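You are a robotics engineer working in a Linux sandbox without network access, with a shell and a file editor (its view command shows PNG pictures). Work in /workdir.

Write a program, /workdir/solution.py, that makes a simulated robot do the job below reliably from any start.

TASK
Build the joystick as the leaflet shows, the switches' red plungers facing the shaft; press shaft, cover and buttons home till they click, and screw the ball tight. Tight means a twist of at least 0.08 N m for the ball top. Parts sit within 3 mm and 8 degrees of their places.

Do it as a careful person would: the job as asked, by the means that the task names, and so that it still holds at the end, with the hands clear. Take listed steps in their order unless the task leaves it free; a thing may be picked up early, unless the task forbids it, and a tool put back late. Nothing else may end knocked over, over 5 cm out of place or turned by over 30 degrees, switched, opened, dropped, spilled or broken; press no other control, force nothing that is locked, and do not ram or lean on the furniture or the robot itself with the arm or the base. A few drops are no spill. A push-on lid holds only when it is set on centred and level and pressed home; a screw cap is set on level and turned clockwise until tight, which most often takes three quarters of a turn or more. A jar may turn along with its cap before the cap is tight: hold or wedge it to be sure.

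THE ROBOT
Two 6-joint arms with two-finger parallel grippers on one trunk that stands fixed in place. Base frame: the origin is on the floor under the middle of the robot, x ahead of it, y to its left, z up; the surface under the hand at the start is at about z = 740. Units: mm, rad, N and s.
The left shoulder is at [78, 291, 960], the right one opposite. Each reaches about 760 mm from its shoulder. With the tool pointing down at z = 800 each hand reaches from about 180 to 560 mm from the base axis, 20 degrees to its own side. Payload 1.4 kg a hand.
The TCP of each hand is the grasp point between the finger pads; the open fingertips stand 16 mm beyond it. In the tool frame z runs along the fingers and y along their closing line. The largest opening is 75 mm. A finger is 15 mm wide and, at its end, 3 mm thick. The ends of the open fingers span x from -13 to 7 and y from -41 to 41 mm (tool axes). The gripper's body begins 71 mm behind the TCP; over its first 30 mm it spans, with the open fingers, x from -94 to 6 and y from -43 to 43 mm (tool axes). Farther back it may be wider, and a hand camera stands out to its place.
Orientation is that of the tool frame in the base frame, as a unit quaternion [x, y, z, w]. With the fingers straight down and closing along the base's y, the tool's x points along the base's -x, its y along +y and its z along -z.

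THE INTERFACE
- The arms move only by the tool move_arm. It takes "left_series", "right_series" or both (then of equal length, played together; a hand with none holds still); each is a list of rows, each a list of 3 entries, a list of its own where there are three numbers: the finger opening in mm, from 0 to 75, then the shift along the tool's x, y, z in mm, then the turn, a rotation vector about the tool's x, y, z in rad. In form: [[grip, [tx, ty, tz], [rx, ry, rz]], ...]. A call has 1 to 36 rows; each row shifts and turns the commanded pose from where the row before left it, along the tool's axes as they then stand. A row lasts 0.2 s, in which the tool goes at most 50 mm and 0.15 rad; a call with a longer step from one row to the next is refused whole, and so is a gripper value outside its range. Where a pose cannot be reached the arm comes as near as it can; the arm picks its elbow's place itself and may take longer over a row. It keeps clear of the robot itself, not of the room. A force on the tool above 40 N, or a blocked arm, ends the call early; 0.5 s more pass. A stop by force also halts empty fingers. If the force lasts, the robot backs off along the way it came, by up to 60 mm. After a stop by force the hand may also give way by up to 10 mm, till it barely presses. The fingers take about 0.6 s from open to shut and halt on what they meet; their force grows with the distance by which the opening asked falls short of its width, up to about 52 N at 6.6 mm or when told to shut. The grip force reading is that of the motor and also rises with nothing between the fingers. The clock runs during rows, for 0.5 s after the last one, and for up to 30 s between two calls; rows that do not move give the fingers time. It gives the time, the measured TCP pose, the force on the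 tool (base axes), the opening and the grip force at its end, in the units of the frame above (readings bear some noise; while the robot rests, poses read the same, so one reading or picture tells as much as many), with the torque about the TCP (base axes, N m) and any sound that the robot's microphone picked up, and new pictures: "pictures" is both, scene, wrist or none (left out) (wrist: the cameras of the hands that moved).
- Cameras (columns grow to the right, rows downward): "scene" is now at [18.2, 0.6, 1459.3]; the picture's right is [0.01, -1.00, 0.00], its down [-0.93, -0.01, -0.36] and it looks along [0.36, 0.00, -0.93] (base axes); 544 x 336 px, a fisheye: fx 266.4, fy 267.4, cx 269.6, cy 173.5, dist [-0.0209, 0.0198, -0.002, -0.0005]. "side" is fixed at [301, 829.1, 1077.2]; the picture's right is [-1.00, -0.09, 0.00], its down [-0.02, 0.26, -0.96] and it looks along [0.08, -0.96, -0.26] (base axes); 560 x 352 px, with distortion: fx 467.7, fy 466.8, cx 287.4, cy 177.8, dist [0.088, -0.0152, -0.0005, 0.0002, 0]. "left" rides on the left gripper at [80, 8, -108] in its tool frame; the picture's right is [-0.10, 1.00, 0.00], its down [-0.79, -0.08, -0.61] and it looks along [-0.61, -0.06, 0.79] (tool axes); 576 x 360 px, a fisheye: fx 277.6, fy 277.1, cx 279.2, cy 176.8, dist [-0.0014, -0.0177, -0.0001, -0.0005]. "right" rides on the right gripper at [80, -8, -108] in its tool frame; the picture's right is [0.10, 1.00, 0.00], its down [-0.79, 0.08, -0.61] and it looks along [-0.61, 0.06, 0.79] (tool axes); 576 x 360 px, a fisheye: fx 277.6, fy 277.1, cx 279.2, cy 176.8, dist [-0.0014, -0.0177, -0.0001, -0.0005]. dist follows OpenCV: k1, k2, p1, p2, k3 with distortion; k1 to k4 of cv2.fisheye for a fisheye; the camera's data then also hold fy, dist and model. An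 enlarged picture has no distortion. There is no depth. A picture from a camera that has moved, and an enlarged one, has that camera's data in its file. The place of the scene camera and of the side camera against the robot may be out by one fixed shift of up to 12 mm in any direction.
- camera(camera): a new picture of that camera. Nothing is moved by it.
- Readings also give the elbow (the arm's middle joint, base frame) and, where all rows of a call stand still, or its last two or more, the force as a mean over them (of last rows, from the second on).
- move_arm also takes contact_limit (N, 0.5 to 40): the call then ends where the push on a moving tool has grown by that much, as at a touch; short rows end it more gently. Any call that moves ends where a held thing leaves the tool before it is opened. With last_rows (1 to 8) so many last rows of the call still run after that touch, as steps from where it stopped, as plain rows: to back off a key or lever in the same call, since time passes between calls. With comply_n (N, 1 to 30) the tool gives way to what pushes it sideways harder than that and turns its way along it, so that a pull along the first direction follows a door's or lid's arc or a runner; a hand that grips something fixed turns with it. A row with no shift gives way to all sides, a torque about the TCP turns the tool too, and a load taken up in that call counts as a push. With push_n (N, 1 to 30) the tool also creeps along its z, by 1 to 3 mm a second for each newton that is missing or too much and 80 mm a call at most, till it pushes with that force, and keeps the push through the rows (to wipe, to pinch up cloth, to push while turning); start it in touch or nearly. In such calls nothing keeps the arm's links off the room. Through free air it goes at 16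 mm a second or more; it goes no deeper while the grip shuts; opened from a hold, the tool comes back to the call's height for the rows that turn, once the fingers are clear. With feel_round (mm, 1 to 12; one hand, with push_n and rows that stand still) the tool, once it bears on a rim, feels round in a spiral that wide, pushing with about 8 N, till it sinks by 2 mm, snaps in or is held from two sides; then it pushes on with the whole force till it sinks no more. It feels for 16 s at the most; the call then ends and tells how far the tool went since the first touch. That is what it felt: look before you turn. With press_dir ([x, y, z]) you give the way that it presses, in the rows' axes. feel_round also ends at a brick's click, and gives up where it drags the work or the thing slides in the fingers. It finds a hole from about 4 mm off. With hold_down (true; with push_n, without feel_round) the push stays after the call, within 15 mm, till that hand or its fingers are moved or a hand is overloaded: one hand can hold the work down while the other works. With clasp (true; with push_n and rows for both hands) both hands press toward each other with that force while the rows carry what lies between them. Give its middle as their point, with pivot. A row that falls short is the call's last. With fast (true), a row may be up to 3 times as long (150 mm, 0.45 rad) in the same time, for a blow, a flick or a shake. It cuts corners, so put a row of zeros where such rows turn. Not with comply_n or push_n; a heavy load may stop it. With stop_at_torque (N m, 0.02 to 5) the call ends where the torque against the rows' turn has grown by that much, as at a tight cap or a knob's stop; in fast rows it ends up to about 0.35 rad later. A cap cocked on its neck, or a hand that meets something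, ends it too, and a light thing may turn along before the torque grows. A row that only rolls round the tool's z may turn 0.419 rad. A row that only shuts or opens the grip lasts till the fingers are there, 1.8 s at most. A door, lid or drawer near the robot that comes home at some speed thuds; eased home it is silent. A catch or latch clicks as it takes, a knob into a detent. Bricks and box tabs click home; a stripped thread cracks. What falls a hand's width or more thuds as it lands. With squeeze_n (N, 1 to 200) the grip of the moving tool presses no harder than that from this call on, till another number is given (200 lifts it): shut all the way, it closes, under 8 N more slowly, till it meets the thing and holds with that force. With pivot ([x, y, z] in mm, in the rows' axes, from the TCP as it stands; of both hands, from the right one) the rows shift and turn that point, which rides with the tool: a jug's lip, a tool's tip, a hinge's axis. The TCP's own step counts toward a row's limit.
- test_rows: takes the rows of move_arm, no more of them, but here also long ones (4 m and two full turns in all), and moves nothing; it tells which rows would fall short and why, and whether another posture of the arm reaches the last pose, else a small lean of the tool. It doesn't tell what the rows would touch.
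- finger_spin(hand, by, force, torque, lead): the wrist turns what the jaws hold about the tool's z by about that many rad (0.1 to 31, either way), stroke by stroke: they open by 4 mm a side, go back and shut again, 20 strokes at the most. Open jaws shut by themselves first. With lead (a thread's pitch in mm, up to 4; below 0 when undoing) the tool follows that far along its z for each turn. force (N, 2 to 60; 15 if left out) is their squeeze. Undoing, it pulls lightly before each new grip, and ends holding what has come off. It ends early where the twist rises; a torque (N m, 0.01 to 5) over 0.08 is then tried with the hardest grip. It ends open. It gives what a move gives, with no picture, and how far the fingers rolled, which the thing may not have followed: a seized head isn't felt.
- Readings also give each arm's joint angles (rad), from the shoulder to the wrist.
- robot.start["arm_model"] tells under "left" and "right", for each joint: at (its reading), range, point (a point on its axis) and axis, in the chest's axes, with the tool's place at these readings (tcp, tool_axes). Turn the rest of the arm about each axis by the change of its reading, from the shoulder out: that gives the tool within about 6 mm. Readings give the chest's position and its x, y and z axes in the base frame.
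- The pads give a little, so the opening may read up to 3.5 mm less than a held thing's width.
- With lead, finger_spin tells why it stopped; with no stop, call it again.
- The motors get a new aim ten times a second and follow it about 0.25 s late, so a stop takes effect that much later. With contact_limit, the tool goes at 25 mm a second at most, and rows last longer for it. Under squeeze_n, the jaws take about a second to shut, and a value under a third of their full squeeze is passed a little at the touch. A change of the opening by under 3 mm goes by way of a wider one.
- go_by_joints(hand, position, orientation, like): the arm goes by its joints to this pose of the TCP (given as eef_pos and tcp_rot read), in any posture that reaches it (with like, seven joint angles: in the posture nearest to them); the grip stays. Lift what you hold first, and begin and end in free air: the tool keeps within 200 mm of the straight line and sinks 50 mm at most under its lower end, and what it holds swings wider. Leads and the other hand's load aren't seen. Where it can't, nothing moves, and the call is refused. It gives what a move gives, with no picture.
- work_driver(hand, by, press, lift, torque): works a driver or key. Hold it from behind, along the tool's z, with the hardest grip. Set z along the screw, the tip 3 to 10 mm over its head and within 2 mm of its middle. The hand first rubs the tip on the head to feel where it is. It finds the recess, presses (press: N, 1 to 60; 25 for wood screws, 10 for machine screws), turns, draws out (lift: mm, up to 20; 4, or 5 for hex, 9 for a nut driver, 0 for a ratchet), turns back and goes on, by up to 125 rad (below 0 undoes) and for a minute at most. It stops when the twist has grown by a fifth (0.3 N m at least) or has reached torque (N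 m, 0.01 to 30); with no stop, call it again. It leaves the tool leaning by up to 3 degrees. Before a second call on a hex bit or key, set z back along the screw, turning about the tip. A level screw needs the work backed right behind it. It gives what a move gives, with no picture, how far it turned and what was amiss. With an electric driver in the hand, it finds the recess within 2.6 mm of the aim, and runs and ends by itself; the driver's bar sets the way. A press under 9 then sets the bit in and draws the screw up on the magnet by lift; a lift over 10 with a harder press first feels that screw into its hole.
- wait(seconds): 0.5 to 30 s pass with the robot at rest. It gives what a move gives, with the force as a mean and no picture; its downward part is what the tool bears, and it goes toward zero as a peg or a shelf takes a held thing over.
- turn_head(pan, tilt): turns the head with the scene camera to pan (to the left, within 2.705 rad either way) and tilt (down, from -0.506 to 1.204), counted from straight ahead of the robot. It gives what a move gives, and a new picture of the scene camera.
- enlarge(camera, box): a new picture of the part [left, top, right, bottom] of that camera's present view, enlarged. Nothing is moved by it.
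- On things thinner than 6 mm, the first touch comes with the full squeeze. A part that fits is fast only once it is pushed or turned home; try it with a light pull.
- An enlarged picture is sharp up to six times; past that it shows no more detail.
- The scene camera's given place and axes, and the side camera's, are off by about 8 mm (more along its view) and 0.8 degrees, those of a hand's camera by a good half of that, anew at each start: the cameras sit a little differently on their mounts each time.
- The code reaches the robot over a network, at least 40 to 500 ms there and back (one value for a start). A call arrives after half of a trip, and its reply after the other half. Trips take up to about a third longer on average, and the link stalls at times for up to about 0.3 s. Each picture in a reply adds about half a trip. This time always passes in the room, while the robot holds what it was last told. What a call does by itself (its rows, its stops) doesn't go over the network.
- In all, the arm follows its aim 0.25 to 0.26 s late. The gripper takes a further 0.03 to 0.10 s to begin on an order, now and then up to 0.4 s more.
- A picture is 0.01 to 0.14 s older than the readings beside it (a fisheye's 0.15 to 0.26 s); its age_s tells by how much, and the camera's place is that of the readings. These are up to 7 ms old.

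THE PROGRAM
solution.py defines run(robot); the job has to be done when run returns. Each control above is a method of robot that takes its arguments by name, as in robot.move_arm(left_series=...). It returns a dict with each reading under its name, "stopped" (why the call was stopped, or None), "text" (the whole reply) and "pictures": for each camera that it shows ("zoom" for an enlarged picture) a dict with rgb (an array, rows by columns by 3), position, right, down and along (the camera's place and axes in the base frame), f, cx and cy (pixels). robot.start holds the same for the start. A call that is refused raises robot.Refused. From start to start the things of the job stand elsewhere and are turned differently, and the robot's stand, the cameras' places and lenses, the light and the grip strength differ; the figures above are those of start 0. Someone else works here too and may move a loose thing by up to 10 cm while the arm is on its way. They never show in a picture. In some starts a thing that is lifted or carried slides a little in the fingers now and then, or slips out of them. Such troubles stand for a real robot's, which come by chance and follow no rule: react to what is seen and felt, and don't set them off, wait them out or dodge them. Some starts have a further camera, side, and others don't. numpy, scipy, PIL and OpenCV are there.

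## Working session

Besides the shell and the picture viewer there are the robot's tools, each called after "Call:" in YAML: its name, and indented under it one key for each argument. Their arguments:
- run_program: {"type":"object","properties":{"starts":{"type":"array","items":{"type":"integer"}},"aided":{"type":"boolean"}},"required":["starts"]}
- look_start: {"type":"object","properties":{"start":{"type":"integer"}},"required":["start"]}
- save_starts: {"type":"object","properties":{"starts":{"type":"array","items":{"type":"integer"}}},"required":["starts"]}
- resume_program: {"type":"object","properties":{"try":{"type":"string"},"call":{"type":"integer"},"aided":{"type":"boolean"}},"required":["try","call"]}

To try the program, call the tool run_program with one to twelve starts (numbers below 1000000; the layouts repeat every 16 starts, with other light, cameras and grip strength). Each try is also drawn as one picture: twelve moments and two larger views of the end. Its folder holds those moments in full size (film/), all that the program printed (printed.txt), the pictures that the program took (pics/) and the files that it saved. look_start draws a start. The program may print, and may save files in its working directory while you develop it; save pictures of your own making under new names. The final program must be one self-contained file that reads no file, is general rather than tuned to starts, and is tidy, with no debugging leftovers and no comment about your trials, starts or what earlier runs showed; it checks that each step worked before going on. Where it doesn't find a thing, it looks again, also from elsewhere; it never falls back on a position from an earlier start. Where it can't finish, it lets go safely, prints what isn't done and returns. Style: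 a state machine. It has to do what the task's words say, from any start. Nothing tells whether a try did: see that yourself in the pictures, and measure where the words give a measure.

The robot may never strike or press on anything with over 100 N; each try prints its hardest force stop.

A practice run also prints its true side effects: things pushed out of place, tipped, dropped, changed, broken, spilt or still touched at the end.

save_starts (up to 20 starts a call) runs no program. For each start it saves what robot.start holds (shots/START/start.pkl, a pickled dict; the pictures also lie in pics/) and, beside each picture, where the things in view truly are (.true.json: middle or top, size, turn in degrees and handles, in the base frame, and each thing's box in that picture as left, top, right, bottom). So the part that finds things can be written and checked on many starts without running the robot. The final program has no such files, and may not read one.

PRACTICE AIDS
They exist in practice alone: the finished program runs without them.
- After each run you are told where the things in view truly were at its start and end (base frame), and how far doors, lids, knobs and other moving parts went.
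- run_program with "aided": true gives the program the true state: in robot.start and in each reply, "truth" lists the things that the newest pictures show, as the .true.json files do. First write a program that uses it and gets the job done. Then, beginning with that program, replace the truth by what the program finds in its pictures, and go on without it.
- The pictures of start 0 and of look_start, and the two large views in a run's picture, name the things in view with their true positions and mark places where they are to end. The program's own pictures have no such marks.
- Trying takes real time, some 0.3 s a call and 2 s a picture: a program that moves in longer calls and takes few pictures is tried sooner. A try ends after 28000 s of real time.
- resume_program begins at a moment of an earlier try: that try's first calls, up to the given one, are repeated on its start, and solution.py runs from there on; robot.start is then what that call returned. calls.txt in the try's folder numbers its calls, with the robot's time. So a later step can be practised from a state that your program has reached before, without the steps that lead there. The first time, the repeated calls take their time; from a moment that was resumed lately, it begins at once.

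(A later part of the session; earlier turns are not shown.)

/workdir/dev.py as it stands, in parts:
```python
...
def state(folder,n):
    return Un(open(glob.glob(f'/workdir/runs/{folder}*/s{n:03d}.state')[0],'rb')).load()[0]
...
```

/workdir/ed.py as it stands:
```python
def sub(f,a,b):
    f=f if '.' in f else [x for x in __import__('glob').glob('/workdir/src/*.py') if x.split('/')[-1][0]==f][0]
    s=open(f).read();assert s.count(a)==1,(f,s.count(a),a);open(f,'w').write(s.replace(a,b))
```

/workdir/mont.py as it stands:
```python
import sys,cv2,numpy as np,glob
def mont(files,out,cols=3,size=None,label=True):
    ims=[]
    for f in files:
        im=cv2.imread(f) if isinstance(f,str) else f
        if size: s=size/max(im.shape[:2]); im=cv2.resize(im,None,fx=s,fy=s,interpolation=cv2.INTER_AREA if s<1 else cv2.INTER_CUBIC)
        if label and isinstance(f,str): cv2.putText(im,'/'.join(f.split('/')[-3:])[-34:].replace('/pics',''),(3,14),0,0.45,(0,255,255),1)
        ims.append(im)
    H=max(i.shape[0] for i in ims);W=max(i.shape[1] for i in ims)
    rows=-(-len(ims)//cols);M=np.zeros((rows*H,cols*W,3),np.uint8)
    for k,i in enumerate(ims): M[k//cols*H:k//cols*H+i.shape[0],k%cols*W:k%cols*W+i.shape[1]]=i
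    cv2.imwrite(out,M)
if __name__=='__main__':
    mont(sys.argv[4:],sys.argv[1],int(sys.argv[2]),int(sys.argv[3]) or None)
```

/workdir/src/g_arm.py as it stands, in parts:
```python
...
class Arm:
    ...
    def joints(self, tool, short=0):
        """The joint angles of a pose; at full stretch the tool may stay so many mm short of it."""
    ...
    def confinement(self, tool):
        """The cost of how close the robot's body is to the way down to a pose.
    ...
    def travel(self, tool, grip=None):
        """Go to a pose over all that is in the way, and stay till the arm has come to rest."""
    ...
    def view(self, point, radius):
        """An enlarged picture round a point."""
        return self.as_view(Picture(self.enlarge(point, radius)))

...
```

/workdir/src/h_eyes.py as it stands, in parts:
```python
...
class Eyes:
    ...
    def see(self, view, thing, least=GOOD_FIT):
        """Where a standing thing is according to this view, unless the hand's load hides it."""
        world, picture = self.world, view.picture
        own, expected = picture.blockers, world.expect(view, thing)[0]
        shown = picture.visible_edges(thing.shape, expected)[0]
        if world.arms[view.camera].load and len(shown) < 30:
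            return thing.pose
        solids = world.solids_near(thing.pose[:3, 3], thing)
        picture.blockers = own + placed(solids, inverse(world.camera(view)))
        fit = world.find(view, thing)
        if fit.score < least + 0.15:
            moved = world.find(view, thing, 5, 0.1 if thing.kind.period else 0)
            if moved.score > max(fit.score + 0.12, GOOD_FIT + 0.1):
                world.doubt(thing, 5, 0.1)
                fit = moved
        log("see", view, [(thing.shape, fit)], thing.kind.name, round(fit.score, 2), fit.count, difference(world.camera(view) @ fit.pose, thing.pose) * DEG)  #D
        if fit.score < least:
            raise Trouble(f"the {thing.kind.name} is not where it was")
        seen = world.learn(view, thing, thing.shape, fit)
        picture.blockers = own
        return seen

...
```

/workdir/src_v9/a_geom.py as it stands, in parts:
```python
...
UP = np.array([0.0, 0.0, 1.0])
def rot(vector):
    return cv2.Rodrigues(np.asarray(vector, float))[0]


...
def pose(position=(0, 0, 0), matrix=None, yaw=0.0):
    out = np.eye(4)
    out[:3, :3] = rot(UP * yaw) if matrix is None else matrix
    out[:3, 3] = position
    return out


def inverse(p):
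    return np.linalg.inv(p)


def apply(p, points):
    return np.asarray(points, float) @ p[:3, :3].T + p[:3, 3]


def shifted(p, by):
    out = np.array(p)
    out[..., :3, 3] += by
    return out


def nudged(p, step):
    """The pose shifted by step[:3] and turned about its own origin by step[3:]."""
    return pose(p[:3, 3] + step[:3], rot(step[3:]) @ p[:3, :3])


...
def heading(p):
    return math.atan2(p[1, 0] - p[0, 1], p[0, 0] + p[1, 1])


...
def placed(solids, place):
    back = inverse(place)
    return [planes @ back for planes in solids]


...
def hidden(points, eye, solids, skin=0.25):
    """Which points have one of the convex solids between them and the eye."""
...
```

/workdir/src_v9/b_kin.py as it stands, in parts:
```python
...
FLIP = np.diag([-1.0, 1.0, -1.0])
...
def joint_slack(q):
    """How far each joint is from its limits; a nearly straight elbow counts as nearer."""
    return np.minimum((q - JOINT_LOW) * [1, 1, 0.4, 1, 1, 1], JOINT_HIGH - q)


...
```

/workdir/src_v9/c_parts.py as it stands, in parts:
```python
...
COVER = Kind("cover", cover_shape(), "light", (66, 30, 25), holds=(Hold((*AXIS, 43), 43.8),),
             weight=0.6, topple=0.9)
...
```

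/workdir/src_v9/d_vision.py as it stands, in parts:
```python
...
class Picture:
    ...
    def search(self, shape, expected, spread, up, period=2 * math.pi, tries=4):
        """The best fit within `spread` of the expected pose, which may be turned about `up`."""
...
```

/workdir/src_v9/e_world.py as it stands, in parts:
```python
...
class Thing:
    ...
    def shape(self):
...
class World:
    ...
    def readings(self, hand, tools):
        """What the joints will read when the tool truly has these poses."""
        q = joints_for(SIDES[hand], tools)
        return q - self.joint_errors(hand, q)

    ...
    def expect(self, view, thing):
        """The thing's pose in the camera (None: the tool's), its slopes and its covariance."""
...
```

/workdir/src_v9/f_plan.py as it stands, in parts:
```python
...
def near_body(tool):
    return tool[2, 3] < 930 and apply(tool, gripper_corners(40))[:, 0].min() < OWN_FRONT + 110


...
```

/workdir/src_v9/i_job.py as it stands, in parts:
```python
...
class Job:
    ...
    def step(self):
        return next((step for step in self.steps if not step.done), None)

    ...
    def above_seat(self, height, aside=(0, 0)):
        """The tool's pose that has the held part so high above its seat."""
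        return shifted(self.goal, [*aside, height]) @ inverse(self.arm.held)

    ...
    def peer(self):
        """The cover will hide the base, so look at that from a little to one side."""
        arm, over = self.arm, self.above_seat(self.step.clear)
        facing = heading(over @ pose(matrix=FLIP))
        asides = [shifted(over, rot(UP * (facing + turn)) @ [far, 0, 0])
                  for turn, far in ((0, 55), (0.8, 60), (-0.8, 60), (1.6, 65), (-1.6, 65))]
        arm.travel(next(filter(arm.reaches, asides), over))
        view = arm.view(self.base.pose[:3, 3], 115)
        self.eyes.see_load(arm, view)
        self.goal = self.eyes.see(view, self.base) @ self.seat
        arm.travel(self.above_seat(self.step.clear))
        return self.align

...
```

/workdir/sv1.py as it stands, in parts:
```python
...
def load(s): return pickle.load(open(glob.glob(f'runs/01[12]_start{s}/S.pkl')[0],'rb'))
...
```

```bash
cd /workdir && cat runs/055_start287/printed.txt | head -30; sed -n 20,257p src/g_arm.py
```

```text
Trouble in align: a pose is out of reach
The joystick is built.
        self.parked = self.tied = False
        self.alternatives = []  # other ways in which the load may sit in the fingers
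        self.snags = []  # postures in which the present part could not be fetched
        self.measured = False  # a clear picture has shown how the load sits

    def take(self, reply):
        self.reply = reply
        self.q = read_joints(self.hand, reply)
        self.gap = reply[self.hand + "_finger_gap"]
        self.force = np.array(reply[self.hand + "_wrist_force"])
        self.torque = np.array(reply[self.hand + "_torque"])
        self.world.listen(reply)

    @property
    def tool(self):
        return forward(self.side, self.q + self.world.joint_errors(self.hand, self.q))

    def joints(self, tool, short=0):
        """The joint angles of a pose; at full stretch the tool may stay so many mm short of it."""
        inward = (swivel_point(self.side) - tool[:3, 3]) * [1, 1, 0]
        for back in range(short + 1):
            q = self.world.readings(self.hand, shifted(tool, back * inward / norm(inward)))
            if q[2] > JOINT_LOW[2] - 0.01:
                return q
        raise Trouble("a pose is out of reach")

    def reaches(self, tool):
        return joint_slack(self.world.readings(self.hand, tool)).min() > 0.04

    def aimed(self, q, force=0.0):
        """The command that brings the joints to q, bearing the load and pushing down so hard."""
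        weight = self.load.kind.weight if self.load else 0.0
        return q + self.droop + (weight - force) * jacobian(self.side, q)[2] / STIFFNESS

    def strength(self):
        """The hardest push down that the soft joints give in this posture."""
        return MOST_GIVE / np.abs(jacobian(self.side, self.q)[2] / STIFFNESS).max()

    def leg(self, start, end, stride, count=1):
        """The fewest rows that lead from one set of joint angles to another."""
        tools = [forward(self.side, q) for q in np.linspace(start, end, count + 1)]
        steps = [inverse(a) @ b for a, b in zip(tools, tools[1:])]
        rows = [[self.grip, step[:3, 3].tolist(), rotvec(step[:3, :3]).tolist()] for step in steps]
        excess = max(max(norm(shift) / 45, norm(turn) / 0.14) for _, shift, turn in rows) / stride
        return rows if excess <= 1 else self.leg(start, end, stride, math.ceil(count * excess))

    def rows(self, aims, stride=1):
        aims = [self.aim, *within_limits(aims)]
        return [row for a, b in zip(aims, aims[1:]) for row in self.leg(a, b, stride)]

    def allows(self, aims):
        """Whether the robot will follow these joint angles without meeting its own body."""
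        if not any(near_body(forward(self.side, q)) for q in aims):
            return True
        series = {self.hand + "_series": self.rows(aims, 3)[:36]}
        return "fall short" not in self.world.listen(self.robot.test_rows(**series))["text"]

    def confinement(self, tool):
        """The cost of how close the robot's body is to the way down to a pose.

        The arm that is at work would be in the other's way, so it tries the mirror image."""
        if not near_body(tool):
            return 0.0
        arm = next((arm for arm in self.world.arms.values() if not arm.parked), self)
        mirror = 1 if arm is self else np.array([-1, 1, 1, 1, -1, -1])
        for margin, cost in ((16, 0.0), (10, 1.0), (4, 3.5)):
            q = self.world.readings(self.hand, shifted(tool, [-margin, 0, -3])) * mirror
            if np.isfinite(q).all():
                down = [raised(arm.side, q, tool[2, 3] + up) for up in (200, 70, 50, 30, 15, -3)]
                if arm.allows([raised(arm.side, arm.aim, 950), *down]):
                    return cost
        return np.inf

    def play_first(self, choices):
        """Play the first of these ways that the robot allows."""
        for aims in choices:
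            if self.allows(aims):
                return self.play(aims)
        raise Trouble("the robot's body is in the way")

    def play(self, aims):
        """Command these joint angles one after the other."""
        rows, self.aim = self.rows(aims), within_limits(aims[-1])
        for first in range(0, len(rows), 36):
            self.arrive(self.robot.move_arm(**{self.hand + "_series": rows[first:first + 36]}))

    def arrive(self, reply):
        self.take(reply)
        if reply["stopped"] or "out of reach" in reply["text"]:
            self.aim, self.droop = self.q, np.zeros(6)
            raise Trouble(reply["stopped"] or "the arm fell short")

    def go_by_joints(self, aim):
        """Rows are relative and their small errors add up; this command is absolute."""
        read = forward(self.side, aim)
        reply = self.robot.go_by_joints(
            hand=self.hand, position=read[:3, 3].tolist(),
            orientation=Rotation.from_matrix(read[:3, :3]).as_quat().tolist(),
            like=[float(angle) for angle in self.reply[self.hand + "_joint angles"]])
        self.aim = aim
        self.arrive(reply)

    def line(self, tool, count):
        """Joint angles in so many steps along the straight line to a pose."""
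        start = self.tool
        step = difference(tool, start)
        return np.array([self.joints(nudged(start, step * (k + 1) / count), 18 if step[2] > 0 else 1)
                         for k in range(count)])

    def travel(self, tool, grip=None):
        """Go to a pose over all that is in the way, and stay till the arm has come to rest."""
        self.parked = False
        load = placed([self.load.shape.envelope], self.held) if self.load else ()
        self.grip = self.grip if grip is None else grip
        goal, gap = self.joints(tool), max(self.gap, self.grip)
        paths = (route(self.world, self.hand, self.q, goal, gap, load, floor) for floor in (0, 900))
        self.play_first([self.aimed(q) for q in path + [goal]] for path in paths)
        with suppress(self.robot.Refused):
            self.go_by_joints(self.aim)
        self.play([self.aim])

    def ease(self, tool, speed=2.5, learn=True):
        """Go straight to a pose; a dying dither keeps friction from holding the joints back."""
        step = difference(tool, self.tool)
        path = self.line(tool, max(5, math.ceil(norm(step[:3]) / speed + norm(step[3:]) / 0.05)))
        sizes = [2.0] * (len(path) - 2) + [1.8, 1.6, 1.4, 1.2, 1.0, 0.7, 0, 0]
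        aims = np.array([self.aimed(path[min(k, len(path) - 1)]) for k in range(len(sizes))])
        sizes = sizes * (-1.0) ** np.arange(len(sizes), 0, -1)
        self.play_first(aims + np.outer(sizes, dither) for dither in DITHERS)
        miss = difference(self.tool, tool)
        if learn:
            if norm(miss[:3]) > 11:
                raise Trouble("something holds the hand back")
            droop = self.droop + 0.3 * (path[-1] - self.q)
            self.droop = np.clip(droop, -FRICTION / 2, FRICTION / 2)
        return miss

    def push(self, tool, force):
        """Push straight down with a force, the tool being at about this pose."""
        aim = self.aimed(self.joints(tool), force)
        self.play_first([*np.linspace(self.aim, aim, 4)[1:],
                         *(aim + np.outer([1.6, -1.6, 1.4, -1.2, 0.8, 0], dither))]
                        for dither in DITHERS)

    def set_grip(self, grip):
        self.grip = float(np.clip(grip, 0, 75))
        self.play([self.aim] * 3)

    def swing(self, tool, centre, start, end, force):
        """Turn a pose about the upright through a point, leading each joint by its friction."""
        angles = np.linspace(start, end, math.ceil(abs(end - start) / 0.125) + 1)
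        path = np.array([self.joints(swung(tool, centre, angle)) for angle in angles])
        rates = np.gradient(path, abs(angles[1] - start), axis=0)
        lead = 0.7 * FRICTION * np.clip(rates / 0.03, -1, 1)
        self.play([self.aimed(q, force) + ahead for q, ahead in zip(path[1:], lead[1:])])

    def has(self, hold):
        """Whether the fingers' gap is that of this hold."""
        return hold.width - 4.5 < self.gap < hold.spread + 2.5

    def take_hold(self, part, place, hold):
        self.set_grip(0)
        log("grip", None, [], self.gap, hold.width)  #D
        part.lose()
        if not self.has(hold):
            raise Trouble(f"the fingers did not get the {part.kind.name}")
        held = inverse(self.tool) @ place
        self.load, self.held = part, shifted(held, [0, -apply(held, hold.point)[1], 0])
        if hold.righting:
            self.held = hold.squared(self.held)
        self.alternatives = [hold.squared(self.held)] if hold.skew else []
        part.held, part.leads, self.measured = True, [], False

    def tug(self):
        """Whether the held part is fast: the hand does not follow a light pull."""
        low = self.tool
        for pull in (8, 13):
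            self.ease(shifted(low, UP * pull), learn=False)
            log("pull", None, [], difference(self.tool, low)[:3], self.force, pull)  #D
            if self.tool[2, 3] > low[2, 3] + pull / 2:
                return False
        return True

    def let_go(self, grip):
        """Stop pushing, then open."""
        self.play([self.q + self.droop])
        if self.load:
            self.load.held, self.load = False, None
        self.set_grip(grip)

    def withdraw(self):
        """Rise straight out of the work, as far as the arm can."""
        tool = self.tool
        top = max(0, TABLE + 135 + (self.load.kind.height if self.load else 0) - tool[2, 3])
        for rise, ahead in product(np.linspace(top, 0, 8)[:-1], (0, 20, 50)):
            above = shifted(tool, [ahead, 0, rise])
            if rise > 5 and self.reaches(above) and self.allows(self.line(above, 6)):
                return self.ease(above, 6, learn=False)

    def park(self):
        home = hand_down([230, 430 * self.side, 950])
        if not self.parked:
            if self.world.standing():
                self.travel(home)
            else:
                self.go_by_joints(self.joints(home))
            self.parked = True

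    def calibrate(self):
        """Learn how the camera sits from where it sees the fingers."""
        for grip, radius in ((75, 62), (36, 42)):
            self.set_grip(grip)
            view = self.view(apply(self.tool, [0, 0, 8]), radius)
            view.picture.blockers = []
            shape = finger_outline(self.gap)
            expected, _, spread = self.world.expect(view, None)
            fit = view.picture.search(shape, expected, spread, expected[:3, 2], tries=8)
            log("calibrate", view, [(shape, fit)], self.hand, fit.score)  #D
            if fit.score > GOOD_FIT:
                self.world.learn(view, None, shape, fit)

    def enlarge(self, point, radius):
        trim = self.world.trims[self.hand][:6]
        direction = apply(inverse(self.tool @ nudged(self.mount, trim)), point)
        box = zoom_box(self.whole, direction, radius / norm(direction))
        return self.world.listen(self.robot.enlarge(camera=self.hand, box=box))["pictures"]["zoom"]

    def view(self, point, radius):
        """An enlarged picture round a point."""
        return self.as_view(Picture(self.enlarge(point, radius)))

    def as_view(self, picture):
        """A picture just taken, with the fingers marked as hiding things."""
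        trim = self.world.trims[self.hand][:6]
        turn = forward(self.side, self.q)[:3, :3].T @ picture.read[:3, :3]
        mount = pose(self.mount[:3, 3], turn)
        picture.blockers = placed(finger_solids(round(self.gap)), inverse(nudged(mount, trim)))
        return View(self.hand, picture, mount, self.q)
```

```bash
cd /workdir && ls runs/056_start287/v26*_see.jpg runs/048_start229/v26*_see.jpg runs/046_start221/v26*.jpg runs/046_start221/v27*.jpg; python3 mont.py /tmp/m.png 3 400 runs/056_start287/v261_see.jpg runs/056_start287/v266_see.jpg runs/048_start229/v263_see.jpg runs/046_start219/v317_see.jpg runs/046_start221/v270_see.jpg runs/048_start226/v320_see.jpg; grep -n "def hidden" -A16 src/*.py; grep -n "def visible_edges" -A25 src/d_vision.py; grep -n "class Shape" -A40 src/*.py
```

```text
runs/046_start221/v264_load.jpg
runs/046_start221/v266_load.jpg
runs/046_start221/v270_load.jpg
runs/046_start221/v270_see.jpg
runs/046_start221/v272_load.jpg
runs/046_start221/v272_see.jpg
runs/048_start229/v263_see.jpg
runs/056_start287/v261_see.jpg
runs/056_start287/v266_see.jpg
src/a_geom.py:135:def hidden(points, eye, solids, skin=0.25):
src/a_geom.py-136-    """Which points have one of the convex solids between them and the eye."""
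src/a_geom.py-137-    out = np.zeros(len(points), bool)
src/a_geom.py-138-    rays = eye - points
src/a_geom.py-139-    for planes in solids:
src/a_geom.py-140-        depth = points @ planes[:, :3].T + planes[:, 3] + skin
src/a_geom.py-141-        rate = rays @ planes[:, :3].T
src/a_geom.py-142-        rate[np.abs(rate) < 1e-9] = 1e-9
src/a_geom.py-143-        cross = -depth / rate
src/a_geom.py-144-        enter = np.where(rate < 0, cross, 0).max(1)
src/a_geom.py-145-        leave = np.where(rate > 0, cross, 1).min(1)
src/a_geom.py-146-        out |= np.maximum(enter, 0) < np.minimum(leave, 1)
src/a_geom.py-147-    return out
src/a_geom.py-148-
src/a_geom.py-149-
src/a_geom.py-150-class Shape:
src/a_geom.py-151-    def __init__(self, spacing):
50:    def visible_edges(self, shape, at, framed=True):
51-        """Edge points of the shape (in its frame) and their normals in the picture."""
52-        eye = inverse(at)[:3, 3]
53-        points, tangents = shape.edges(eye)
54-        keep = ~hidden(points, eye, shape.solids)
55-        seen = apply(at, points)
56-        keep &= ~hidden(seen, np.zeros(3), self.blockers, skin=0) & (seen[:, 2] > 30)
57-        if framed:
58-            keep &= self.inside(self.pixels(seen))
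59-        seen = seen[keep]
60-        run = self.pixels(seen + 0.1 * tangents[keep] @ at[:3, :3].T) - self.pixels(seen)
61-        run /= np.linalg.norm(run, axis=1, keepdims=True) + 1e-9
62-        return points[keep], run[:, ::-1] * [-1, 1]
63-
64-    def nearest_edges(self, pixels, normals, reach):
65-        """Offset along each normal to the likeliest edge, and that edge's strength."""
66-        steps = np.arange(-math.ceil(reach) - 2, math.ceil(reach) + 3.0)
67-        across = pixels[:, None] + steps[:, None] * normals[:, None]
68-        along = normals[:, None, ::-1] * [1.5, -1.5]
69-        profile = sum(sample(self.tone, across + k * along) for k in (-1, 0, 1)) / 3
70-        slope = np.linalg.norm(profile[:, 2:] - profile[:, :-2], axis=2)
71-        before, here, after = slope[:, :-2], slope[:, 1:-1], slope[:, 2:]
72-        steps = steps[2:-2]
73-        merit = np.sqrt(np.minimum(here, 0.5)) * np.exp(-0.5 * (steps / (0.6 * reach)) ** 2)
74-        merit *= (here >= before) & (here > after)
75-        best = np.arange(len(pixels)), merit.argmax(1)
src/a_geom.py:150:class Shape:
src/a_geom.py-151-    def __init__(self, spacing):
src/a_geom.py-152-        self.spacing = spacing
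src/a_geom.py-153-        self.points = np.zeros((0, 3))
src/a_geom.py-154-        self.tangents = np.zeros((0, 3))
src/a_geom.py-155-        self.cones = []
src/a_geom.py-156-        self.balls = []
src/a_geom.py-157-        self.solids = []
src/a_geom.py-158-
src/a_geom.py-159-    def line(self, a, b):
src/a_geom.py-160-        a, b = np.array(a, float), np.array(b, float)
src/a_geom.py-161-        count = max(1, round(norm(b - a) / self.spacing))
src/a_geom.py-162-        along = (np.arange(count)[:, None] + 0.5) / count
src/a_geom.py-163-        self.points = np.r_[self.points, a + along * (b - a)]
src/a_geom.py-164-        self.tangents = np.r_[self.tangents, np.tile((b - a) / norm(b - a), (count, 1))]
src/a_geom.py-165-
src/a_geom.py-166-    def lines(self, corners):
src/a_geom.py-167-        for a, b in zip(corners, corners[1:]):
src/a_geom.py-168-            self.line(a, b)
src/a_geom.py-169-
src/a_geom.py-170-    def loop(self, outline, z):
src/a_geom.py-171-        self.lines(at_height(np.r_[outline, outline[:1]], z))
src/a_geom.py-172-
src/a_geom.py-173-    def ring(self, radius, z, centre=(0, 0)):
src/a_geom.py-174-        unit = circle(1, count=max(10, round(2 * math.pi * radius / self.spacing)))
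src/a_geom.py-175-        self.points = np.r_[self.points, at_height(unit * radius + centre, z)]
src/a_geom.py-176-        self.tangents = np.r_[self.tangents, at_height(unit[:, ::-1] * [-1, 1], 0)]
src/a_geom.py-177-
src/a_geom.py-178-    def solid(self, outline, bottom, top):
src/a_geom.py-179-        self.solids.append(hull(np.r_[at_height(outline, bottom), at_height(outline, top)]))
src/a_geom.py-180-
src/a_geom.py-181-    def block(self, width, depth, bottom, top, centre=(0, 0), corner=0.0, foot=True):
src/a_geom.py-182-        outline = rectangle(width, depth, centre, corner)
src/a_geom.py-183-        self.solid(outline, bottom, top)
src/a_geom.py-184-        self.loop(outline, top)
src/a_geom.py-185-        if foot:
src/a_geom.py-186-            self.loop(outline, bottom)
src/a_geom.py-187-        for x, y in rectangle(width - 2 * corner, depth - 2 * corner, centre):
src/a_geom.py-188-            self.cones.append((x, y, corner, bottom, corner, top))
src/a_geom.py-189-
src/a_geom.py-190-    def cone(self, low, high, centre=(0, 0), rims=(True, True)):
```

View /tmp/m.png

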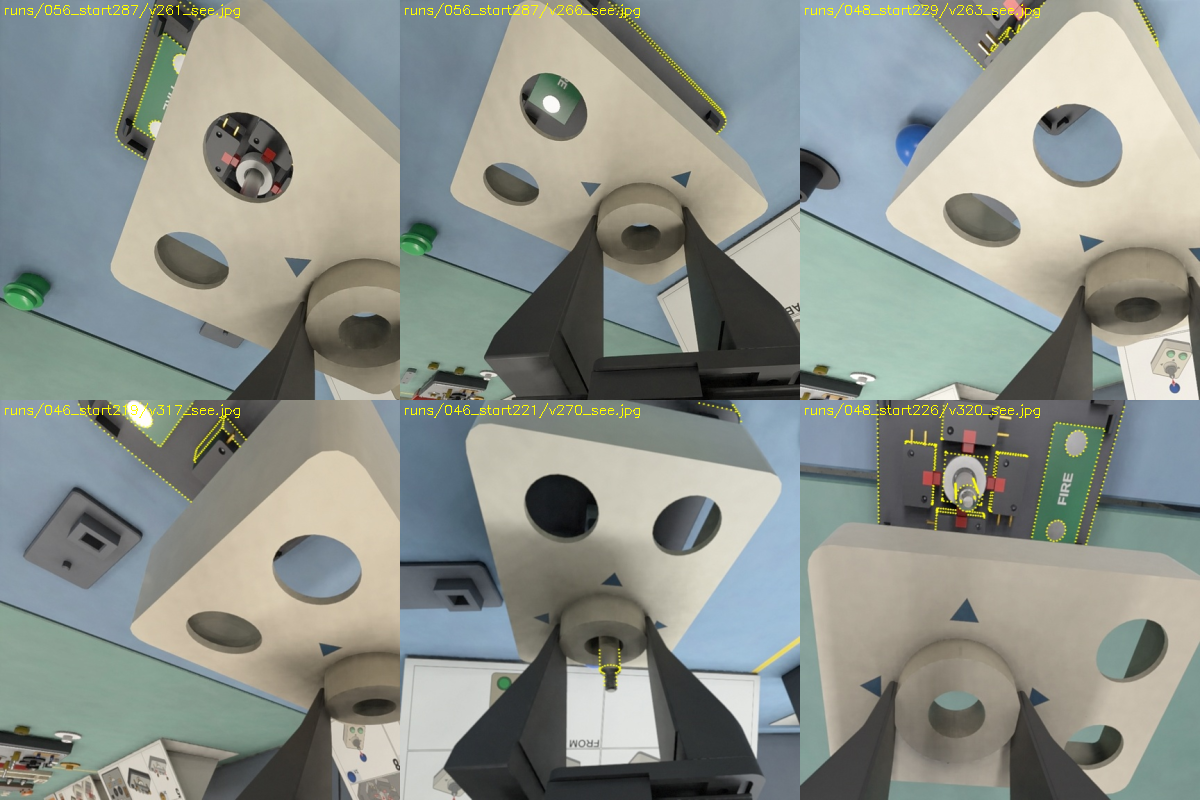

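```bash
cd /workdir && grep -n "def near_body" -A6 src/*.py; grep -n "def zoom_box" -A22 src/*.py; grep -n "def circle" -A6 src/a_geom.py; cat dev.py | head -40; cat ed.py; cat go2.py; sed -n 215,345p src/i_job.py
```

```text
src/f_plan.py:74:def near_body(tool):
src/f_plan.py-75-    return tool[2, 3] < 930 and apply(tool, gripper_corners(40))[:, 0].min() < OWN_FRONT + 110
src/f_plan.py-76-
src/f_plan.py-77-
src/f_plan.py-78-def blindness(grasp):
src/f_plan.py-79-    """The cost of holding the cover so that the camera cannot see past its edge."""
src/f_plan.py-80-    beyond = (np.abs(apply(grasp, CAMERA)[:2]) - COVER.shape.skin[:, :2].max(0)).max()
src/d_vision.py:215:def zoom_box(whole, direction, angle):
src/d_vision.py-216-    """The box in a fisheye picture round a direction (camera axes), `angle` to each side."""
src/d_vision.py-217-    off = math.hypot(*direction[:2]) + 1e-9
src/d_vision.py-218-    middle = whole["f"] * direction[:2] / off * math.atan2(off, direction[2])
src/d_vision.py-219-    half = int(np.clip(whole["f"] * angle, 48, 150))
src/d_vision.py-220-    limit = np.array(whole["rgb"].shape[1::-1]) - 1 - half
src/d_vision.py-221-    x, y = np.clip(middle + [whole["cx"], whole["cy"]], half, limit).astype(int).tolist()
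src/d_vision.py-222-    return [x - half, y - half, x + half, y + half]
src/d_vision.py-223-
src/d_vision.py-224-
src/d_vision.py-225-def top_view(tiles, scale=1.4, xs=(150, 860), ys=(-450, 520)):
src/d_vision.py-226-    """Enlarged scene pictures joined into one that looks straight down on the bench."""
src/d_vision.py-227-    eye = np.array(tiles[0]["position"])
src/d_vision.py-228-    data = {"position": eye, "right": [0, -1, 0], "down": [-1, 0, 0], "along": [0, 0, -1],
src/d_vision.py-229-            "f": scale * (eye[2] - TABLE), "cx": scale * (ys[1] - eye[1]),
src/d_vision.py-230-            "cy": scale * (xs[1] - eye[0])}
src/d_vision.py-231-    size = (round(scale * (ys[1] - ys[0])), round(scale * (xs[1] - xs[0])))
src/d_vision.py-232-    rays = camera_pose(data)[:3, :3] @ inverse(lens(data["f"], data["cx"], data["cy"]))
src/d_vision.py-233-    total, weights = np.zeros((*size[::-1], 3), np.float32), np.zeros(size[::-1], np.float32)
src/d_vision.py-234-    for tile in tiles:
src/d_vision.py-235-        warp = inverse(lens(tile["f"], tile["cx"], tile["cy"]) @ camera_pose(tile)[:3, :3].T @ rays)
src/d_vision.py-236-        inner = np.pad(np.ones(np.subtract(tile["rgb"].shape[:2], 4), np.uint8), 2)
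src/d_vision.py-237-        weight = cv2.warpPerspective(cv2.distanceTransform(inner, cv2.DIST_L1, 3), warp, size) ** 2
95:def circle(radius, centre=(0, 0), count=24):
96-    a = np.arange(count) * 2 * math.pi / count
97-    return np.c_[np.cos(a), np.sin(a)] * radius + centre
98-
99-
100-def rectangle(width, depth, centre=(0, 0), corner=0.0):
101-    points = []
import glob,pickle,time,json,os,sys
for _f in sorted(glob.glob('/workdir/src/[a-z]_*.py')): exec(compile(open(_f).read(),_f,'exec'))
np.set_printoptions(precision=2,suppress=True,linewidth=170)
from mont import mont
DEG=np.array([1,1,1,57.3,57.3,57.3])
def draw(pic,items,gain=1.5):
    im=np.clip(255*(pic.rgb[...,::-1]/255.)**(1/gain),0,255).astype(np.uint8).copy()
    for k,(sh,T) in enumerate(items):
        P,_=pic.visible_edges(sh,T)
        for x,y in pic.pixels(apply(T,P)): cv2.circle(im,(int(x*16),int(y*16)),12,[(0,255,255),(255,0,255),(0,255,0)][k%3],-1,cv2.LINE_AA,4)
    return im
def truth_pose(t):
    y=np.radians(t['yaw']);c=np.array(t['centre'],float);c[2]=t['foot_top_z'][0]
    if t['name']=='micro switch': return pose(c,yaw=y+np.pi)@pose([2.9,-2.1,0])
    return pose(c,yaw=y)
def log(*a): pass
KINDS={k.name:k for k in KIT}
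class Un(pickle.Unpickler):
    def persistent_load(s,p): return KINDS[p[1]] if p[0]=='kind' else None if p[0]=='robot' else globals()[p[1]]
    def find_class(s,m,n):
        return globals()[n] if n in globals() and not m.startswith(('numpy','scipy','builtins')) else super().find_class(m,n)
def state(folder,n):
    return Un(open(glob.glob(f'/workdir/runs/{folder}*/s{n:03d}.state')[0],'rb')).load()[0]
def loadview(folder,name):
    d=pickle.load(open(glob.glob(f'/workdir/runs/{folder}*/{name}*.pkl')[0],'rb'))
    r=d['read'];pic=Picture(dict(rgb=cv2.imdecode(d['rgb'],1),f=d['f'],cx=d['centre'][0],cy=d['centre'][1],position=r[:3,3],right=r[:3,0],down=r[:3,1],along=r[:3,2]))
    pic.blockers=d['blockers']
    return View(d['camera'],pic,d['mount'],d['joints']),d
def sub(f,a,b):
    f=f if '.' in f else [x for x in __import__('glob').glob('/workdir/src/*.py') if x.split('/')[-1][0]==f][0]
    s=open(f).read();assert s.count(a)==1,(f,s.count(a),a);open(f,'w').write(s.replace(a,b))
def run(robot):
    global R
    R=Counted(robot);job=Job(R);accept=Job.accept;arrive=Arm.arrive
    def acc(self):
        k=self.step.kind;r=accept(self);return self.finish if k is COVER else r
    def arr(self,reply):
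        if reply['stopped']: print('STOP',read_joints(self.hand,reply)*100,self.aim*100,reply[self.hand+'_eef_pos'],reply[self.hand+'_wrist_force'],reply[self.hand+'_elbow'])
        arrive(self,reply)
    acc.__name__='accept';Job.accept=acc;Arm.arrive=arr
    job.run(job.prepare)
    print(' '*3000)
    def seek(self):
        """Look for a fallen part from several sides, till a second look bears out a first."""
        part = self.world.fallen()
        for count, lead in enumerate(part.leads):
            sides = vantages(self.world, lead + UP * 15, 105 + part.kind.reach)
            for look, (hand, tool) in enumerate(islice(sides, 5)):
                arm = self.use(self.arms[hand])
                arm.travel(tool, 75)
                with suppress(Trouble):
                    if part.known:
                        view = arm.view(apply(part.pose, part.kind.middle), part.kind.reach + 25)
                        if not self.world.is_taken(part, self.eyes.see(view, part, 0.6)):
                            return self.place_fallen(part)
                with suppress(Trouble):
                    self.eyes.hunt(arm, part, lead)
                if not part.known and look >= (0 if count else 2):
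                    break
            part.lose()
        part.leads = []
        raise Trouble(f"the {part.kind.name} is not found")

    def place_fallen(self, part):
        """The part is either in its seat already or lies loose."""
        step, found = self.step, inverse(self.base.pose) @ part.pose
        part.leads = [below(part.pose[:3, 3])]
        seat = min(turned(step.kind, step.seat), key=lambda seat: norm(difference(found, seat)[3:]))
        miss = difference(found, seat)
        log("fallen", None, [], part.kind.name, part.pose[:3, 3], round(lean(part.pose) * 57.3), miss * DEG)  #D
        truth(self.robot, True)  #D
        if (part.kind is step.kind and norm(miss[:2]) < 4 and abs(miss[2]) < step.drop + 5
                and norm(miss[3:]) < 0.2):
            self.seat, part.leads = seat, []
            part.sit(self.base, shifted(seat, UP * max(0, miss[2] - step.drop)))
        return self.inspect_ball if part.kind is BALL and not part.host else self.choose

    def inspect_ball(self):
        """Only its insert shows how a fallen ball lies, so look for that from several sides."""
        ball = self.world.the(BALL)
        for hand, tool in islice(vantages(self.world, apply(ball.pose, BALL_CENTRE), 70), 5):
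            arm = self.use(self.arms[hand])
            arm.travel(tool, 75)
            with suppress(Trouble):
                axis = self.eyes.see_ball_axis(arm.view(apply(ball.pose, BALL_CENTRE), 35), ball)
                log("axis", None, [], axis, self.ball_axis)  #D
                if axis is not None:
                    self.ball_axis = axis
                    break
        if self.ball_axis[2] < math.cos(BALL_SETTLES):
            ball.pose = (pose(apply(ball.pose, BALL_CENTRE), swing(UP, self.ball_axis))
                         @ inverse(pose(BALL_CENTRE)))
        self.ball_axis = UP
        return self.choose

    # -- states: taking a part --

    def choose(self):
        step = self.step
        if step is None:
            return self.finish
        if any(arm.load for arm in self.arms.values()):
            return self.choose_again
        if self.world.fallen():
            return self.seek
        if self.resting:
            return self.reach_ball if step.kind is BALL else self.revisit
        planner, parts = Planner(self.world, step), self.loose_parts()
        if not parts:
            for part in self.world.missing():
                if part.kind is step.kind and step.troubles:
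                    part.fall(self.base.pose[:3, 3])
            raise Trouble(f"no {step.kind.name} is found")
        plan = None
        for caution in (1.0, 0.4):
            self.world.caution = caution
            with suppress(Trouble):
                if plan := planner.best(parts, self.steps):
                    break
        if plan is None or plan.relay and step.relays > 7:
            if step.troubles > 1:
                parts[0].fall(parts[0].place[:3, 3])  # something else may have been taken for it
            raise Trouble(f"no hand can bring the {step.kind.name} to its place")
        self.plan = plan
        log("plan", None, [], step.name, plan.part.kind.name, plan.hand, plan.hold.point, round(math.asin(-plan.grasp[2, 0]), 2), round(plan.cost, 2), plan.part.place[:3, 3], plan.relay, plan.hold.skew, self.world.caution)  #D
        return self.fetch

    def choose_again(self):
        """With a part still in the hand: try its seat anew, or set it down for a fresh hold."""
        arm = self.use(self.arms[self.plan.hand])
        planner = Planner(self.world, self.step)
        grips = self.present_grip(arm)
        onward = arm.load.kind is self.step.kind and planner.to_seat(grips)
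        if arm.load.kind is SHAFT and (onward or not self.plan.hold.righting):
            onward = onward or self.plan
        elif not onward or self.step.troubles % 2 == 0 or self.plan.hold.righting:
            onward = planner.to_bench(grips, self.base.pose[:3, 3]) or onward
        if not onward:
            raise Trouble(f"there is no place for the {arm.load.kind.name}")
        self.plan = onward
        return self.set_down if onward.relay else self.carry

    def fetch(self):
        plan, part = self.plan, self.plan.part
        arm, carrier = self.use(self.arms[plan.hand]), part.host or part
        planned, grasp = part.place, plan.grasp
        gap = Clutter(self.world, part).opening(planned @ grasp, plan.hold.spread)[0]
        above = self.headroom() + 3
        arm.travel(shifted(planned @ grasp, UP * above), min(75, gap + 16))
        arm.grip = gap
        for border, height in ((28, above - 10), (12, 0)):
            if plan.hold.righting:
                view = arm.view(apply(part.place, part.kind.middle), part.kind.reach + border + 6)
            else:
                view = arm.view(part.place[:3, 3], carrier.kind.radius + border)
            self.eyes.see(view, carrier)
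            if (norm(difference(part.place, planned)[3:]) > 0.3 or not all(
                    arm.reaches(shifted(part.place @ grasp, UP * up)) for up in (0, 20))):
                raise Outdated(f"the {part.kind.name} stands otherwise than was planned for")
            miss = arm.ease(shifted(part.place @ grasp, UP * height))
        log("down", None, [], miss * DEG, arm.droop * 1e3)  #D
        for _ in range(2):
            if np.abs(miss[:3]).max() > 1.3:
                miss = arm.ease(part.place @ grasp)
                log("down", None, [], miss * DEG, arm.droop * 1e3)  #D
        if np.abs(miss[:3]).max() > 5:
            raise Trouble(f"the fingers do not get round the {part.kind.name}")
        lies, fallen = part.place, bool(part.leads)
        arm.take_hold(part, lies, plan.hold)
        if fallen and arm.gap > plan.hold.width and arm.tug():
            part.fall(lies[:3, 3])
            self.let_go()
            raise Trouble(f"the {part.kind.name} is caught on something")
```

```bash
cd /workdir && grep -n "def free_spots" -A40 src/f_plan.py; grep -n "def route" -A40 src/f_plan.py; cat runs/055_start275/printed.txt; grep -n -i "stop\|force" runs/055_start275/calls.txt | head
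```

```text
231:def free_spots(world, grips, near, avoid=()):
232-    """Poses on the bench where a thing can be set down, and what each costs."""
233-    grid = np.mgrid[280:521:24, -300:301:24].reshape(2, -1).T.astype(float)
234-    radius = np.linalg.norm(apply(grips.attitude, grips.thing.kind.shape.skin)[:, :2], axis=1).max()
235-    room = cKDTree(grips.clutter.points[:, :2]).query(grid)[0] - radius
236-    for outline in avoid:
237-        room = np.minimum(room, -depth_in(outline, grid) - radius)
238-    good = (room > 8) & (depth_in(world.bench, grid) > 0.8 * radius + 15)
239-    wanted = 110 if grips.holds[0].righting else 40
240-    cost = 0.04 * np.clip(wanted - room, 0, None) + np.linalg.norm(grid - near[:2], axis=1) / 400
241-    yaws = np.arange(12) * math.pi / 6
242-    spots = [pose([*spot, TABLE], yaw=yaw) for spot in grid[good] for yaw in yaws]
243-    return np.reshape(spots, (-1, 4, 4)), np.repeat(cost[good], len(yaws))
244-
245-
246-class Planner:
247-    """Plans the next move of a part toward the seat of a step."""
248-
249-    def __init__(self, world, step):
250-        self.world, self.step = world, step
251-        self.seat = world.the(BASE).pose @ shifted(step.seat, UP * step.drop)
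252-
253-    def to_seat(self, grips):
254-        kind = self.step.kind
255-        return grips.plan(turned(kind, self.seat), self.step.clear - self.step.drop, kind.twist)
256-
257-    def to_bench(self, grips, near, avoid=()):
258-        """Sets the part down where it can be taken up again for its seat."""
259-        spots, costs = free_spots(self.world, grips, near, avoid)
260-        onward = Grips(self.world, grips.thing).at(self.seat, self.step.clear - self.step.drop)
261-        later = onward.table(spots).min((0, 2))
262-        if grips.holds[0].righting:
263-            leans = np.array([hand_down(UP * 25, yaw, tilt)
264-                              for yaw, tilt in product(ALONG_X, WIDE_TILTS[[0, -1]])])
265-            again = strains(self.world, spots[:, None] @ leans, LIFT)
266-            later = later.clip(0, 5) + again.clip(0, 3).sum(2).min(0)
267-        plan = grips.plan(spots @ grips.attitude, extras=costs + later)
268-        return plan and replace(plan, relay=True)
269-
270-    def best(self, parts, steps):
271-        """Straight to the seat where that is easy, else by way of the bench; None if no way."""
364:def route(world, hand, start, goal, gap, load, floor):
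365-    """Joint angles that lead straight up, across above everything, and straight down."""
366-    side, clutter = SIDES[hand], Clutter(world)
367-    ends = [forward(side, q)[2, 3] for q in (start, goal)]
368-
369-    def room(level):
370-        a, b = raised(side, start, level), raised(side, goal, level)
371-        step = jacobian(side, (a + b) / 2) @ (b - a)
372-        path = np.linspace(a, b, 2 + int(norm(step[:3]) / 15 + norm(step[3:]) / 0.15))
373-        return min(clutter.room(forward(side, q + world.joint_errors(hand, q)), gap, load)
374-                   for q in path)
375-
376-    levels = np.arange(max(floor, min(ends)), max(*ends, 960) + 1, 20)
377-    level = next((z for z in levels if room(z) > 16), None) or max(levels, key=room)
378-    up, down = ([raised(side, q, z) for z in np.arange(level, end, -25)]
379-                for q, end in zip((start, goal), ends))
380-    return up[::-1] + down + [goal]
Trouble in set_down: stopped in row 13 (right hand): the force on the tool passed its limit at 40 N (the readings are from after the stop); the commanded pose is now the measured one
Trouble in start_thread: a pose is out of reach
The joystick is built.
```

```bash
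cd /workdir && python3 - <<'P'
from ed import sub
sub('g','''        return np.array([self.joints(nudged(start, step * (k + 1) / count), 18 if step[2] > 0 else 1)
                         for k in range(count)])''','''        short = 18 if step[2] > 0 else 1
        return np.array([self.joints(nudged(start, step * (k + 1) / count), short)
                         for k in range(count)])''')
sub('g','''    def enlarge(self, point, radius):''','''    def sight_of(self, thing, tool):
        """The share of a thing's edges that the camera sees past the load from this pose."""
        camera, points = tool @ self.mount, apply(thing.pose, thing.shape.points)
        x, y, z = apply(inverse(camera), points).T
        covered = hidden(points, camera[:3, 3], placed(self.load.shape.solids, tool @ self.held))
        return np.mean(~covered & (np.abs(x) < z) & (np.abs(y) < 0.7 * z))

    def enlarge(self, point, radius):''')
sub('i','''        asides = [shifted(over, rot(UP * (facing + turn)) @ [far, 0, 0])
                  for turn, far in ((0, 55), (0.8, 60), (-0.8, 60), (1.6, 65), (-1.6, 65))]
        arm.travel(next(filter(arm.reaches, asides), over))
''','''        asides = [shifted(over, rot(UP * (facing + turn)) @ [far, 0, 0])
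                  for far, turn in product((55, 85), (0, 0.8, -0.8, 1.6, -1.6, 2.1, -2.1))]
        arm.travel(max(filter(arm.reaches, asides), default=over, key=lambda tool: (
            min(arm.sight_of(self.base, tool), 0.4) - 0.25 * near_body(tool))))
''')
sub('h','''        if fit.score < least + 0.15:
''','''        if fit.score < least + 0.15 and not (load and load.kind is COVER and len(shown) < 220):
''')
sub('h','''        world, picture = self.world, view.picture
        own, expected = picture.blockers, world.expect(view, thing)[0]
''','''        world, picture, load = self.world, view.picture, self.world.arms[view.camera].load
        own, expected = picture.blockers, world.expect(view, thing)[0]
''')
sub('h','''        if world.arms[view.camera].load and len(shown) < 30:''','''        if load and len(shown) < 30:''')
sub('f','''    yaws = np.arange(12) * math.pi / 6
    spots''','''    cost += 0.02 * np.clip(330 - grid[:, 0], 0, None)
    yaws = np.arange(12) * math.pi / 6
    spots''')
P
cat > pe1.py <<'P'
from dev import *
import re
for d in sorted(glob.glob('runs/048_*')+glob.glob('runs/046_*')+glob.glob('runs/056_*')):
    t=open(d+'/printed.txt').read()
    m=re.search(r'== peer call (\d+)',t)
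    if not m: continue
    job=state(d[5:],int(m[1]));arm=job.arm
    c=re.search(r'see base \S+ (\d+)',t[m.end():])[1]
    over=job.above_seat(job.step.clear);facing=heading(over@pose(matrix=FLIP))
    old=next(filter(arm.reaches,[shifted(over, rot(UP * (facing + turn)) @ [far, 0, 0]) for turn, far in ((0, 55), (0.8, 60), (-0.8, 60), (1.6, 65), (-1.6, 65))]),over)
    asides = [shifted(over, rot(UP * (facing + turn)) @ [far, 0, 0]) for far, turn in product((55, 85), (0, 0.8, -0.8, 1.6, -1.6, 2.1, -2.1))]
    new=max(filter(arm.reaches, asides), default=over, key=lambda tool: (min(arm.sight_of(job.base, tool), 0.4) - 0.25 * near_body(tool)))
    print(d[-3:],int(d[-3:])%16,arm.hand,over[:3,3].round(),'count',c,'| old',(old-over)[:2,3].round(),round(arm.sight_of(job.base,old),2),near_body(old),'| new',(new-over)[:2,3].round(),round(arm.sight_of(job.base,new),2),near_body(new),round(joint_slack(job.world.readings(arm.hand,new)).min(),2))
P
python3 pe1.py
```

```text
208 0 left [390.  83. 924.] count 513 | old [20. 51.] 0.49 False | new [20. 51.] 0.49 False 0.32
209 1 left [349.  99. 926.] count 415 | old [55.  3.] 0.4 False | new [55.  3.] 0.4 False 0.19
219 11 left [530.  25. 924.] count 146 | old [34. 55.] 0.0 False | new [-76. -38.] 0.45 False 0.36
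220 12 left [576. 117. 923.] count 422 | old [ 7. 65.] 0.29 False | new [ 9. 84.] 0.36 False 0.27
221 13 left [415. -48. 923.] count 54 | old [29. 52.] 0.01 False | new [-16.  53.] 0.05 False 0.31
222 14 left [359. -36. 924.] count 528 | old [-48. -27.] 0.5 True | new [-48. -27.] 0.5 True 0.24
223 15 left [396. -40. 923.] count 156 | old [43. 49.] 0.08 False | new [-39. -39.] 0.49 True 0.08
224 0 left [371.  17. 923.] count 497 | old [34. 43.] 0.45 False | new [34. 43.] 0.45 False 0.22
225 1 left [349. 101. 924.] count 429 | old [55.  4.] 0.43 False | new [55.  4.] 0.43 False 0.2
236 12 left [577. 116. 923.] count 378 | old [ 7. 65.] 0.28 False | new [10. 84.] 0.35 False 0.26
226 2 right [ 450. -227.  926.] count 523 | old [ -1. -55.] 0.49 False | new [ -1. -55.] 0.49 False 0.39
227 3 left [476.  45. 922.] count 247 | old [-21. -56.] 0.12 False | new [-51. -22.] 0.43 False 0.34
228 4 left [467. -41. 923.] count 273 | old [58. 15.] 0.11 False | new [42. 74.] 0.4 False 0.31
229 5 left [376. -77. 924.] count 96 | old [58. 17.] 0.0 False | new [-44. -73.] 0.42 True 0.05
230 6 left [434. -11. 925.] count 294 | old [-30. -52.] 0.1 False | new [-83. -20.] 0.43 False 0.37
231 7 left [466.  53. 924.] count 380 | old [-47. -45.] 0.58 False | new [-39. -38.] 0.49 False 0.18
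232 8 left [444.  19. 923.] count 458 | old [-44. -33.] 0.44 False | new [-44. -33.] 0.44 False 0.21
233 9 left [462. 104. 925.] count 485 | old [13. 53.] 0.43 False | new [13. 53.] 0.43 False 0.22
240 0 left [373.  19. 926.] count 497 | old [34. 44.] 0.41 False | new [34. 44.] 0.41 False 0.2
241 1 left [348. 100. 925.] count 451 | old [55.  4.] 0.42 False | new [55.  4.] 0.42 False 0.19
256 0 left [373.  18. 925.] count 517 | old [33. 44.] 0.41 False | new [33. 44.] 0.41 False 0.22
257 1 left [349.  99. 924.] count 418 | old [55.  4.] 0.42 False | new [55.  4.] 0.42 False 0.2
275 3 left [474.  46. 922.] count 296 | old [-21. -56.] 0.13 False | new [-51. -22.] 0.45 False 0.34
284 12 left [575. 116. 923.] count 302 | old [ 7. 65.] 0.29 False | new [10. 84.] 0.37 False 0.26
287 15 left [392. -38. 922.] count 121 | old [43. 49.] 0.08 False | new [-39. -39.] 0.5 True 0.1
303 15 left [393. -40. 924.] count 182 | old [43. 49.] 0.08 False | new [-39. -39.] 0.5 True 0.1
```

```bash
cd /workdir && python3 - <<'P'
from ed import sub
sub('i','''        """The cover will hide the base, so look at that from a little to one side."""
        arm, over = self.arm, self.above_seat(self.step.clear)
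        facing = heading(over @ pose(matrix=FLIP))
        asides = [shifted(over, rot(UP * (facing + turn)) @ [far, 0, 0])
                  for far, turn in product((55, 85), (0, 0.8, -0.8, 1.6, -1.6, 2.1, -2.1))]
        arm.travel(max(filter(arm.reaches, asides), default=over, key=lambda tool: (
            min(arm.sight_of(self.base, tool), 0.4) - 0.25 * near_body(tool))))
''','''        """The cover will hide the base, so look at that from the side where most of it shows."""
        arm, over = self.arm, self.above_seat(self.step.clear)
        facing = heading(over @ pose(matrix=FLIP))
        asides = [shifted(over, rot(UP * (facing + turn)) @ [far, 0, 0])
                  for far, turn in product((55, 85, 110), (0, 0.7, -0.7, 1.4, -1.4, 2.1, -2.1))]
        asides = sorted(filter(arm.reaches, asides), key=lambda tool: (
            0.2 * near_body(tool) - min(arm.sight_of(self.base, tool), 0.35)))
        arm.travel(next((tool for tool in asides if not arm.confinement(tool)), over))
''')
s=open('pe1.py').read()
s=s.replace("product((55, 85), (0, 0.8, -0.8, 1.6, -1.6, 2.1, -2.1))","product((55, 85, 110), (0, 0.7, -0.7, 1.4, -1.4, 2.1, -2.1))").replace("0.4) - 0.25 *","0.35) - 0.2 *")
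open('pe1.py','w').write(s)
P
python3 pe1.py
```

```text
208 0 left [390.  83. 924.] count 513 | old [20. 51.] 0.49 False | new [20. 51.] 0.49 False 0.32
209 1 left [349.  99. 926.] count 415 | old [55.  3.] 0.4 False | new [55.  3.] 0.4 False 0.19
219 11 left [530.  25. 924.] count 146 | old [34. 55.] 0.0 False | new [-76. -38.] 0.45 False 0.36
220 12 left [576. 117. 923.] count 422 | old [ 7. 65.] 0.29 False | new [-21.  51.] 0.35 False 0.33
221 13 left [415. -48. 923.] count 54 | old [29. 52.] 0.01 False | new [-10. 110.] 0.38 False 0.4
222 14 left [359. -36. 924.] count 528 | old [-48. -27.] 0.5 True | new [-48. -27.] 0.5 True 0.24
223 15 left [396. -40. 923.] count 156 | old [43. 49.] 0.08 False | new [-82. -24.] 0.43 True 0.25
224 0 left [371.  17. 923.] count 497 | old [34. 43.] 0.45 False | new [34. 43.] 0.45 False 0.22
225 1 left [349. 101. 924.] count 429 | old [55.  4.] 0.43 False | new [55.  4.] 0.43 False 0.2
236 12 left [577. 116. 923.] count 378 | old [ 7. 65.] 0.28 False | new [-69. -86.] 0.42 False 0.28
226 2 right [ 450. -227.  926.] count 523 | old [ -1. -55.] 0.49 False | new [ -1. -55.] 0.49 False 0.39
227 3 left [476.  45. 922.] count 247 | old [-21. -56.] 0.12 False | new [-45. -31.] 0.39 False 0.32
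228 4 left [467. -41. 923.] count 273 | old [58. 15.] 0.11 False | new [ 1. 55.] 0.38 False 0.37
229 5 left [376. -77. 924.] count 96 | old [58. 17.] 0.0 False | new [70. 85.] 0.15 False 0.27
230 6 left [434. -11. 925.] count 294 | old [-30. -52.] 0.1 False | new [-106.   28.] 0.4 False 0.48
231 7 left [466.  53. 924.] count 380 | old [-47. -45.] 0.58 False | new [-31. -45.] 0.49 False 0.13
232 8 left [444.  19. 923.] count 458 | old [-44. -33.] 0.44 False | new [-44. -33.] 0.44 False 0.21
233 9 left [462. 104. 925.] count 485 | old [13. 53.] 0.43 False | new [13. 53.] 0.43 False 0.22
240 0 left [373.  19. 926.] count 497 | old [34. 44.] 0.41 False | new [34. 44.] 0.41 False 0.2
241 1 left [348. 100. 925.] count 451 | old [55.  4.] 0.42 False | new [55.  4.] 0.42 False 0.19
256 0 left [373.  18. 925.] count 517 | old [33. 44.] 0.41 False | new [33. 44.] 0.41 False 0.22
257 1 left [349.  99. 924.] count 418 | old [55.  4.] 0.42 False | new [55.  4.] 0.42 False 0.2
275 3 left [474.  46. 922.] count 296 | old [-21. -56.] 0.13 False | new [-45. -31.] 0.41 False 0.32
284 12 left [575. 116. 923.] count 302 | old [ 7. 65.] 0.29 False | new [-21.  51.] 0.36 False 0.33
287 15 left [392. -38. 922.] count 121 | old [43. 49.] 0.08 False | new [-81. -25.] 0.45 True 0.26
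303 15 left [393. -40. 924.] count 182 | old [43. 49.] 0.08 False | new [-81. -24.] 0.44 True 0.26
```

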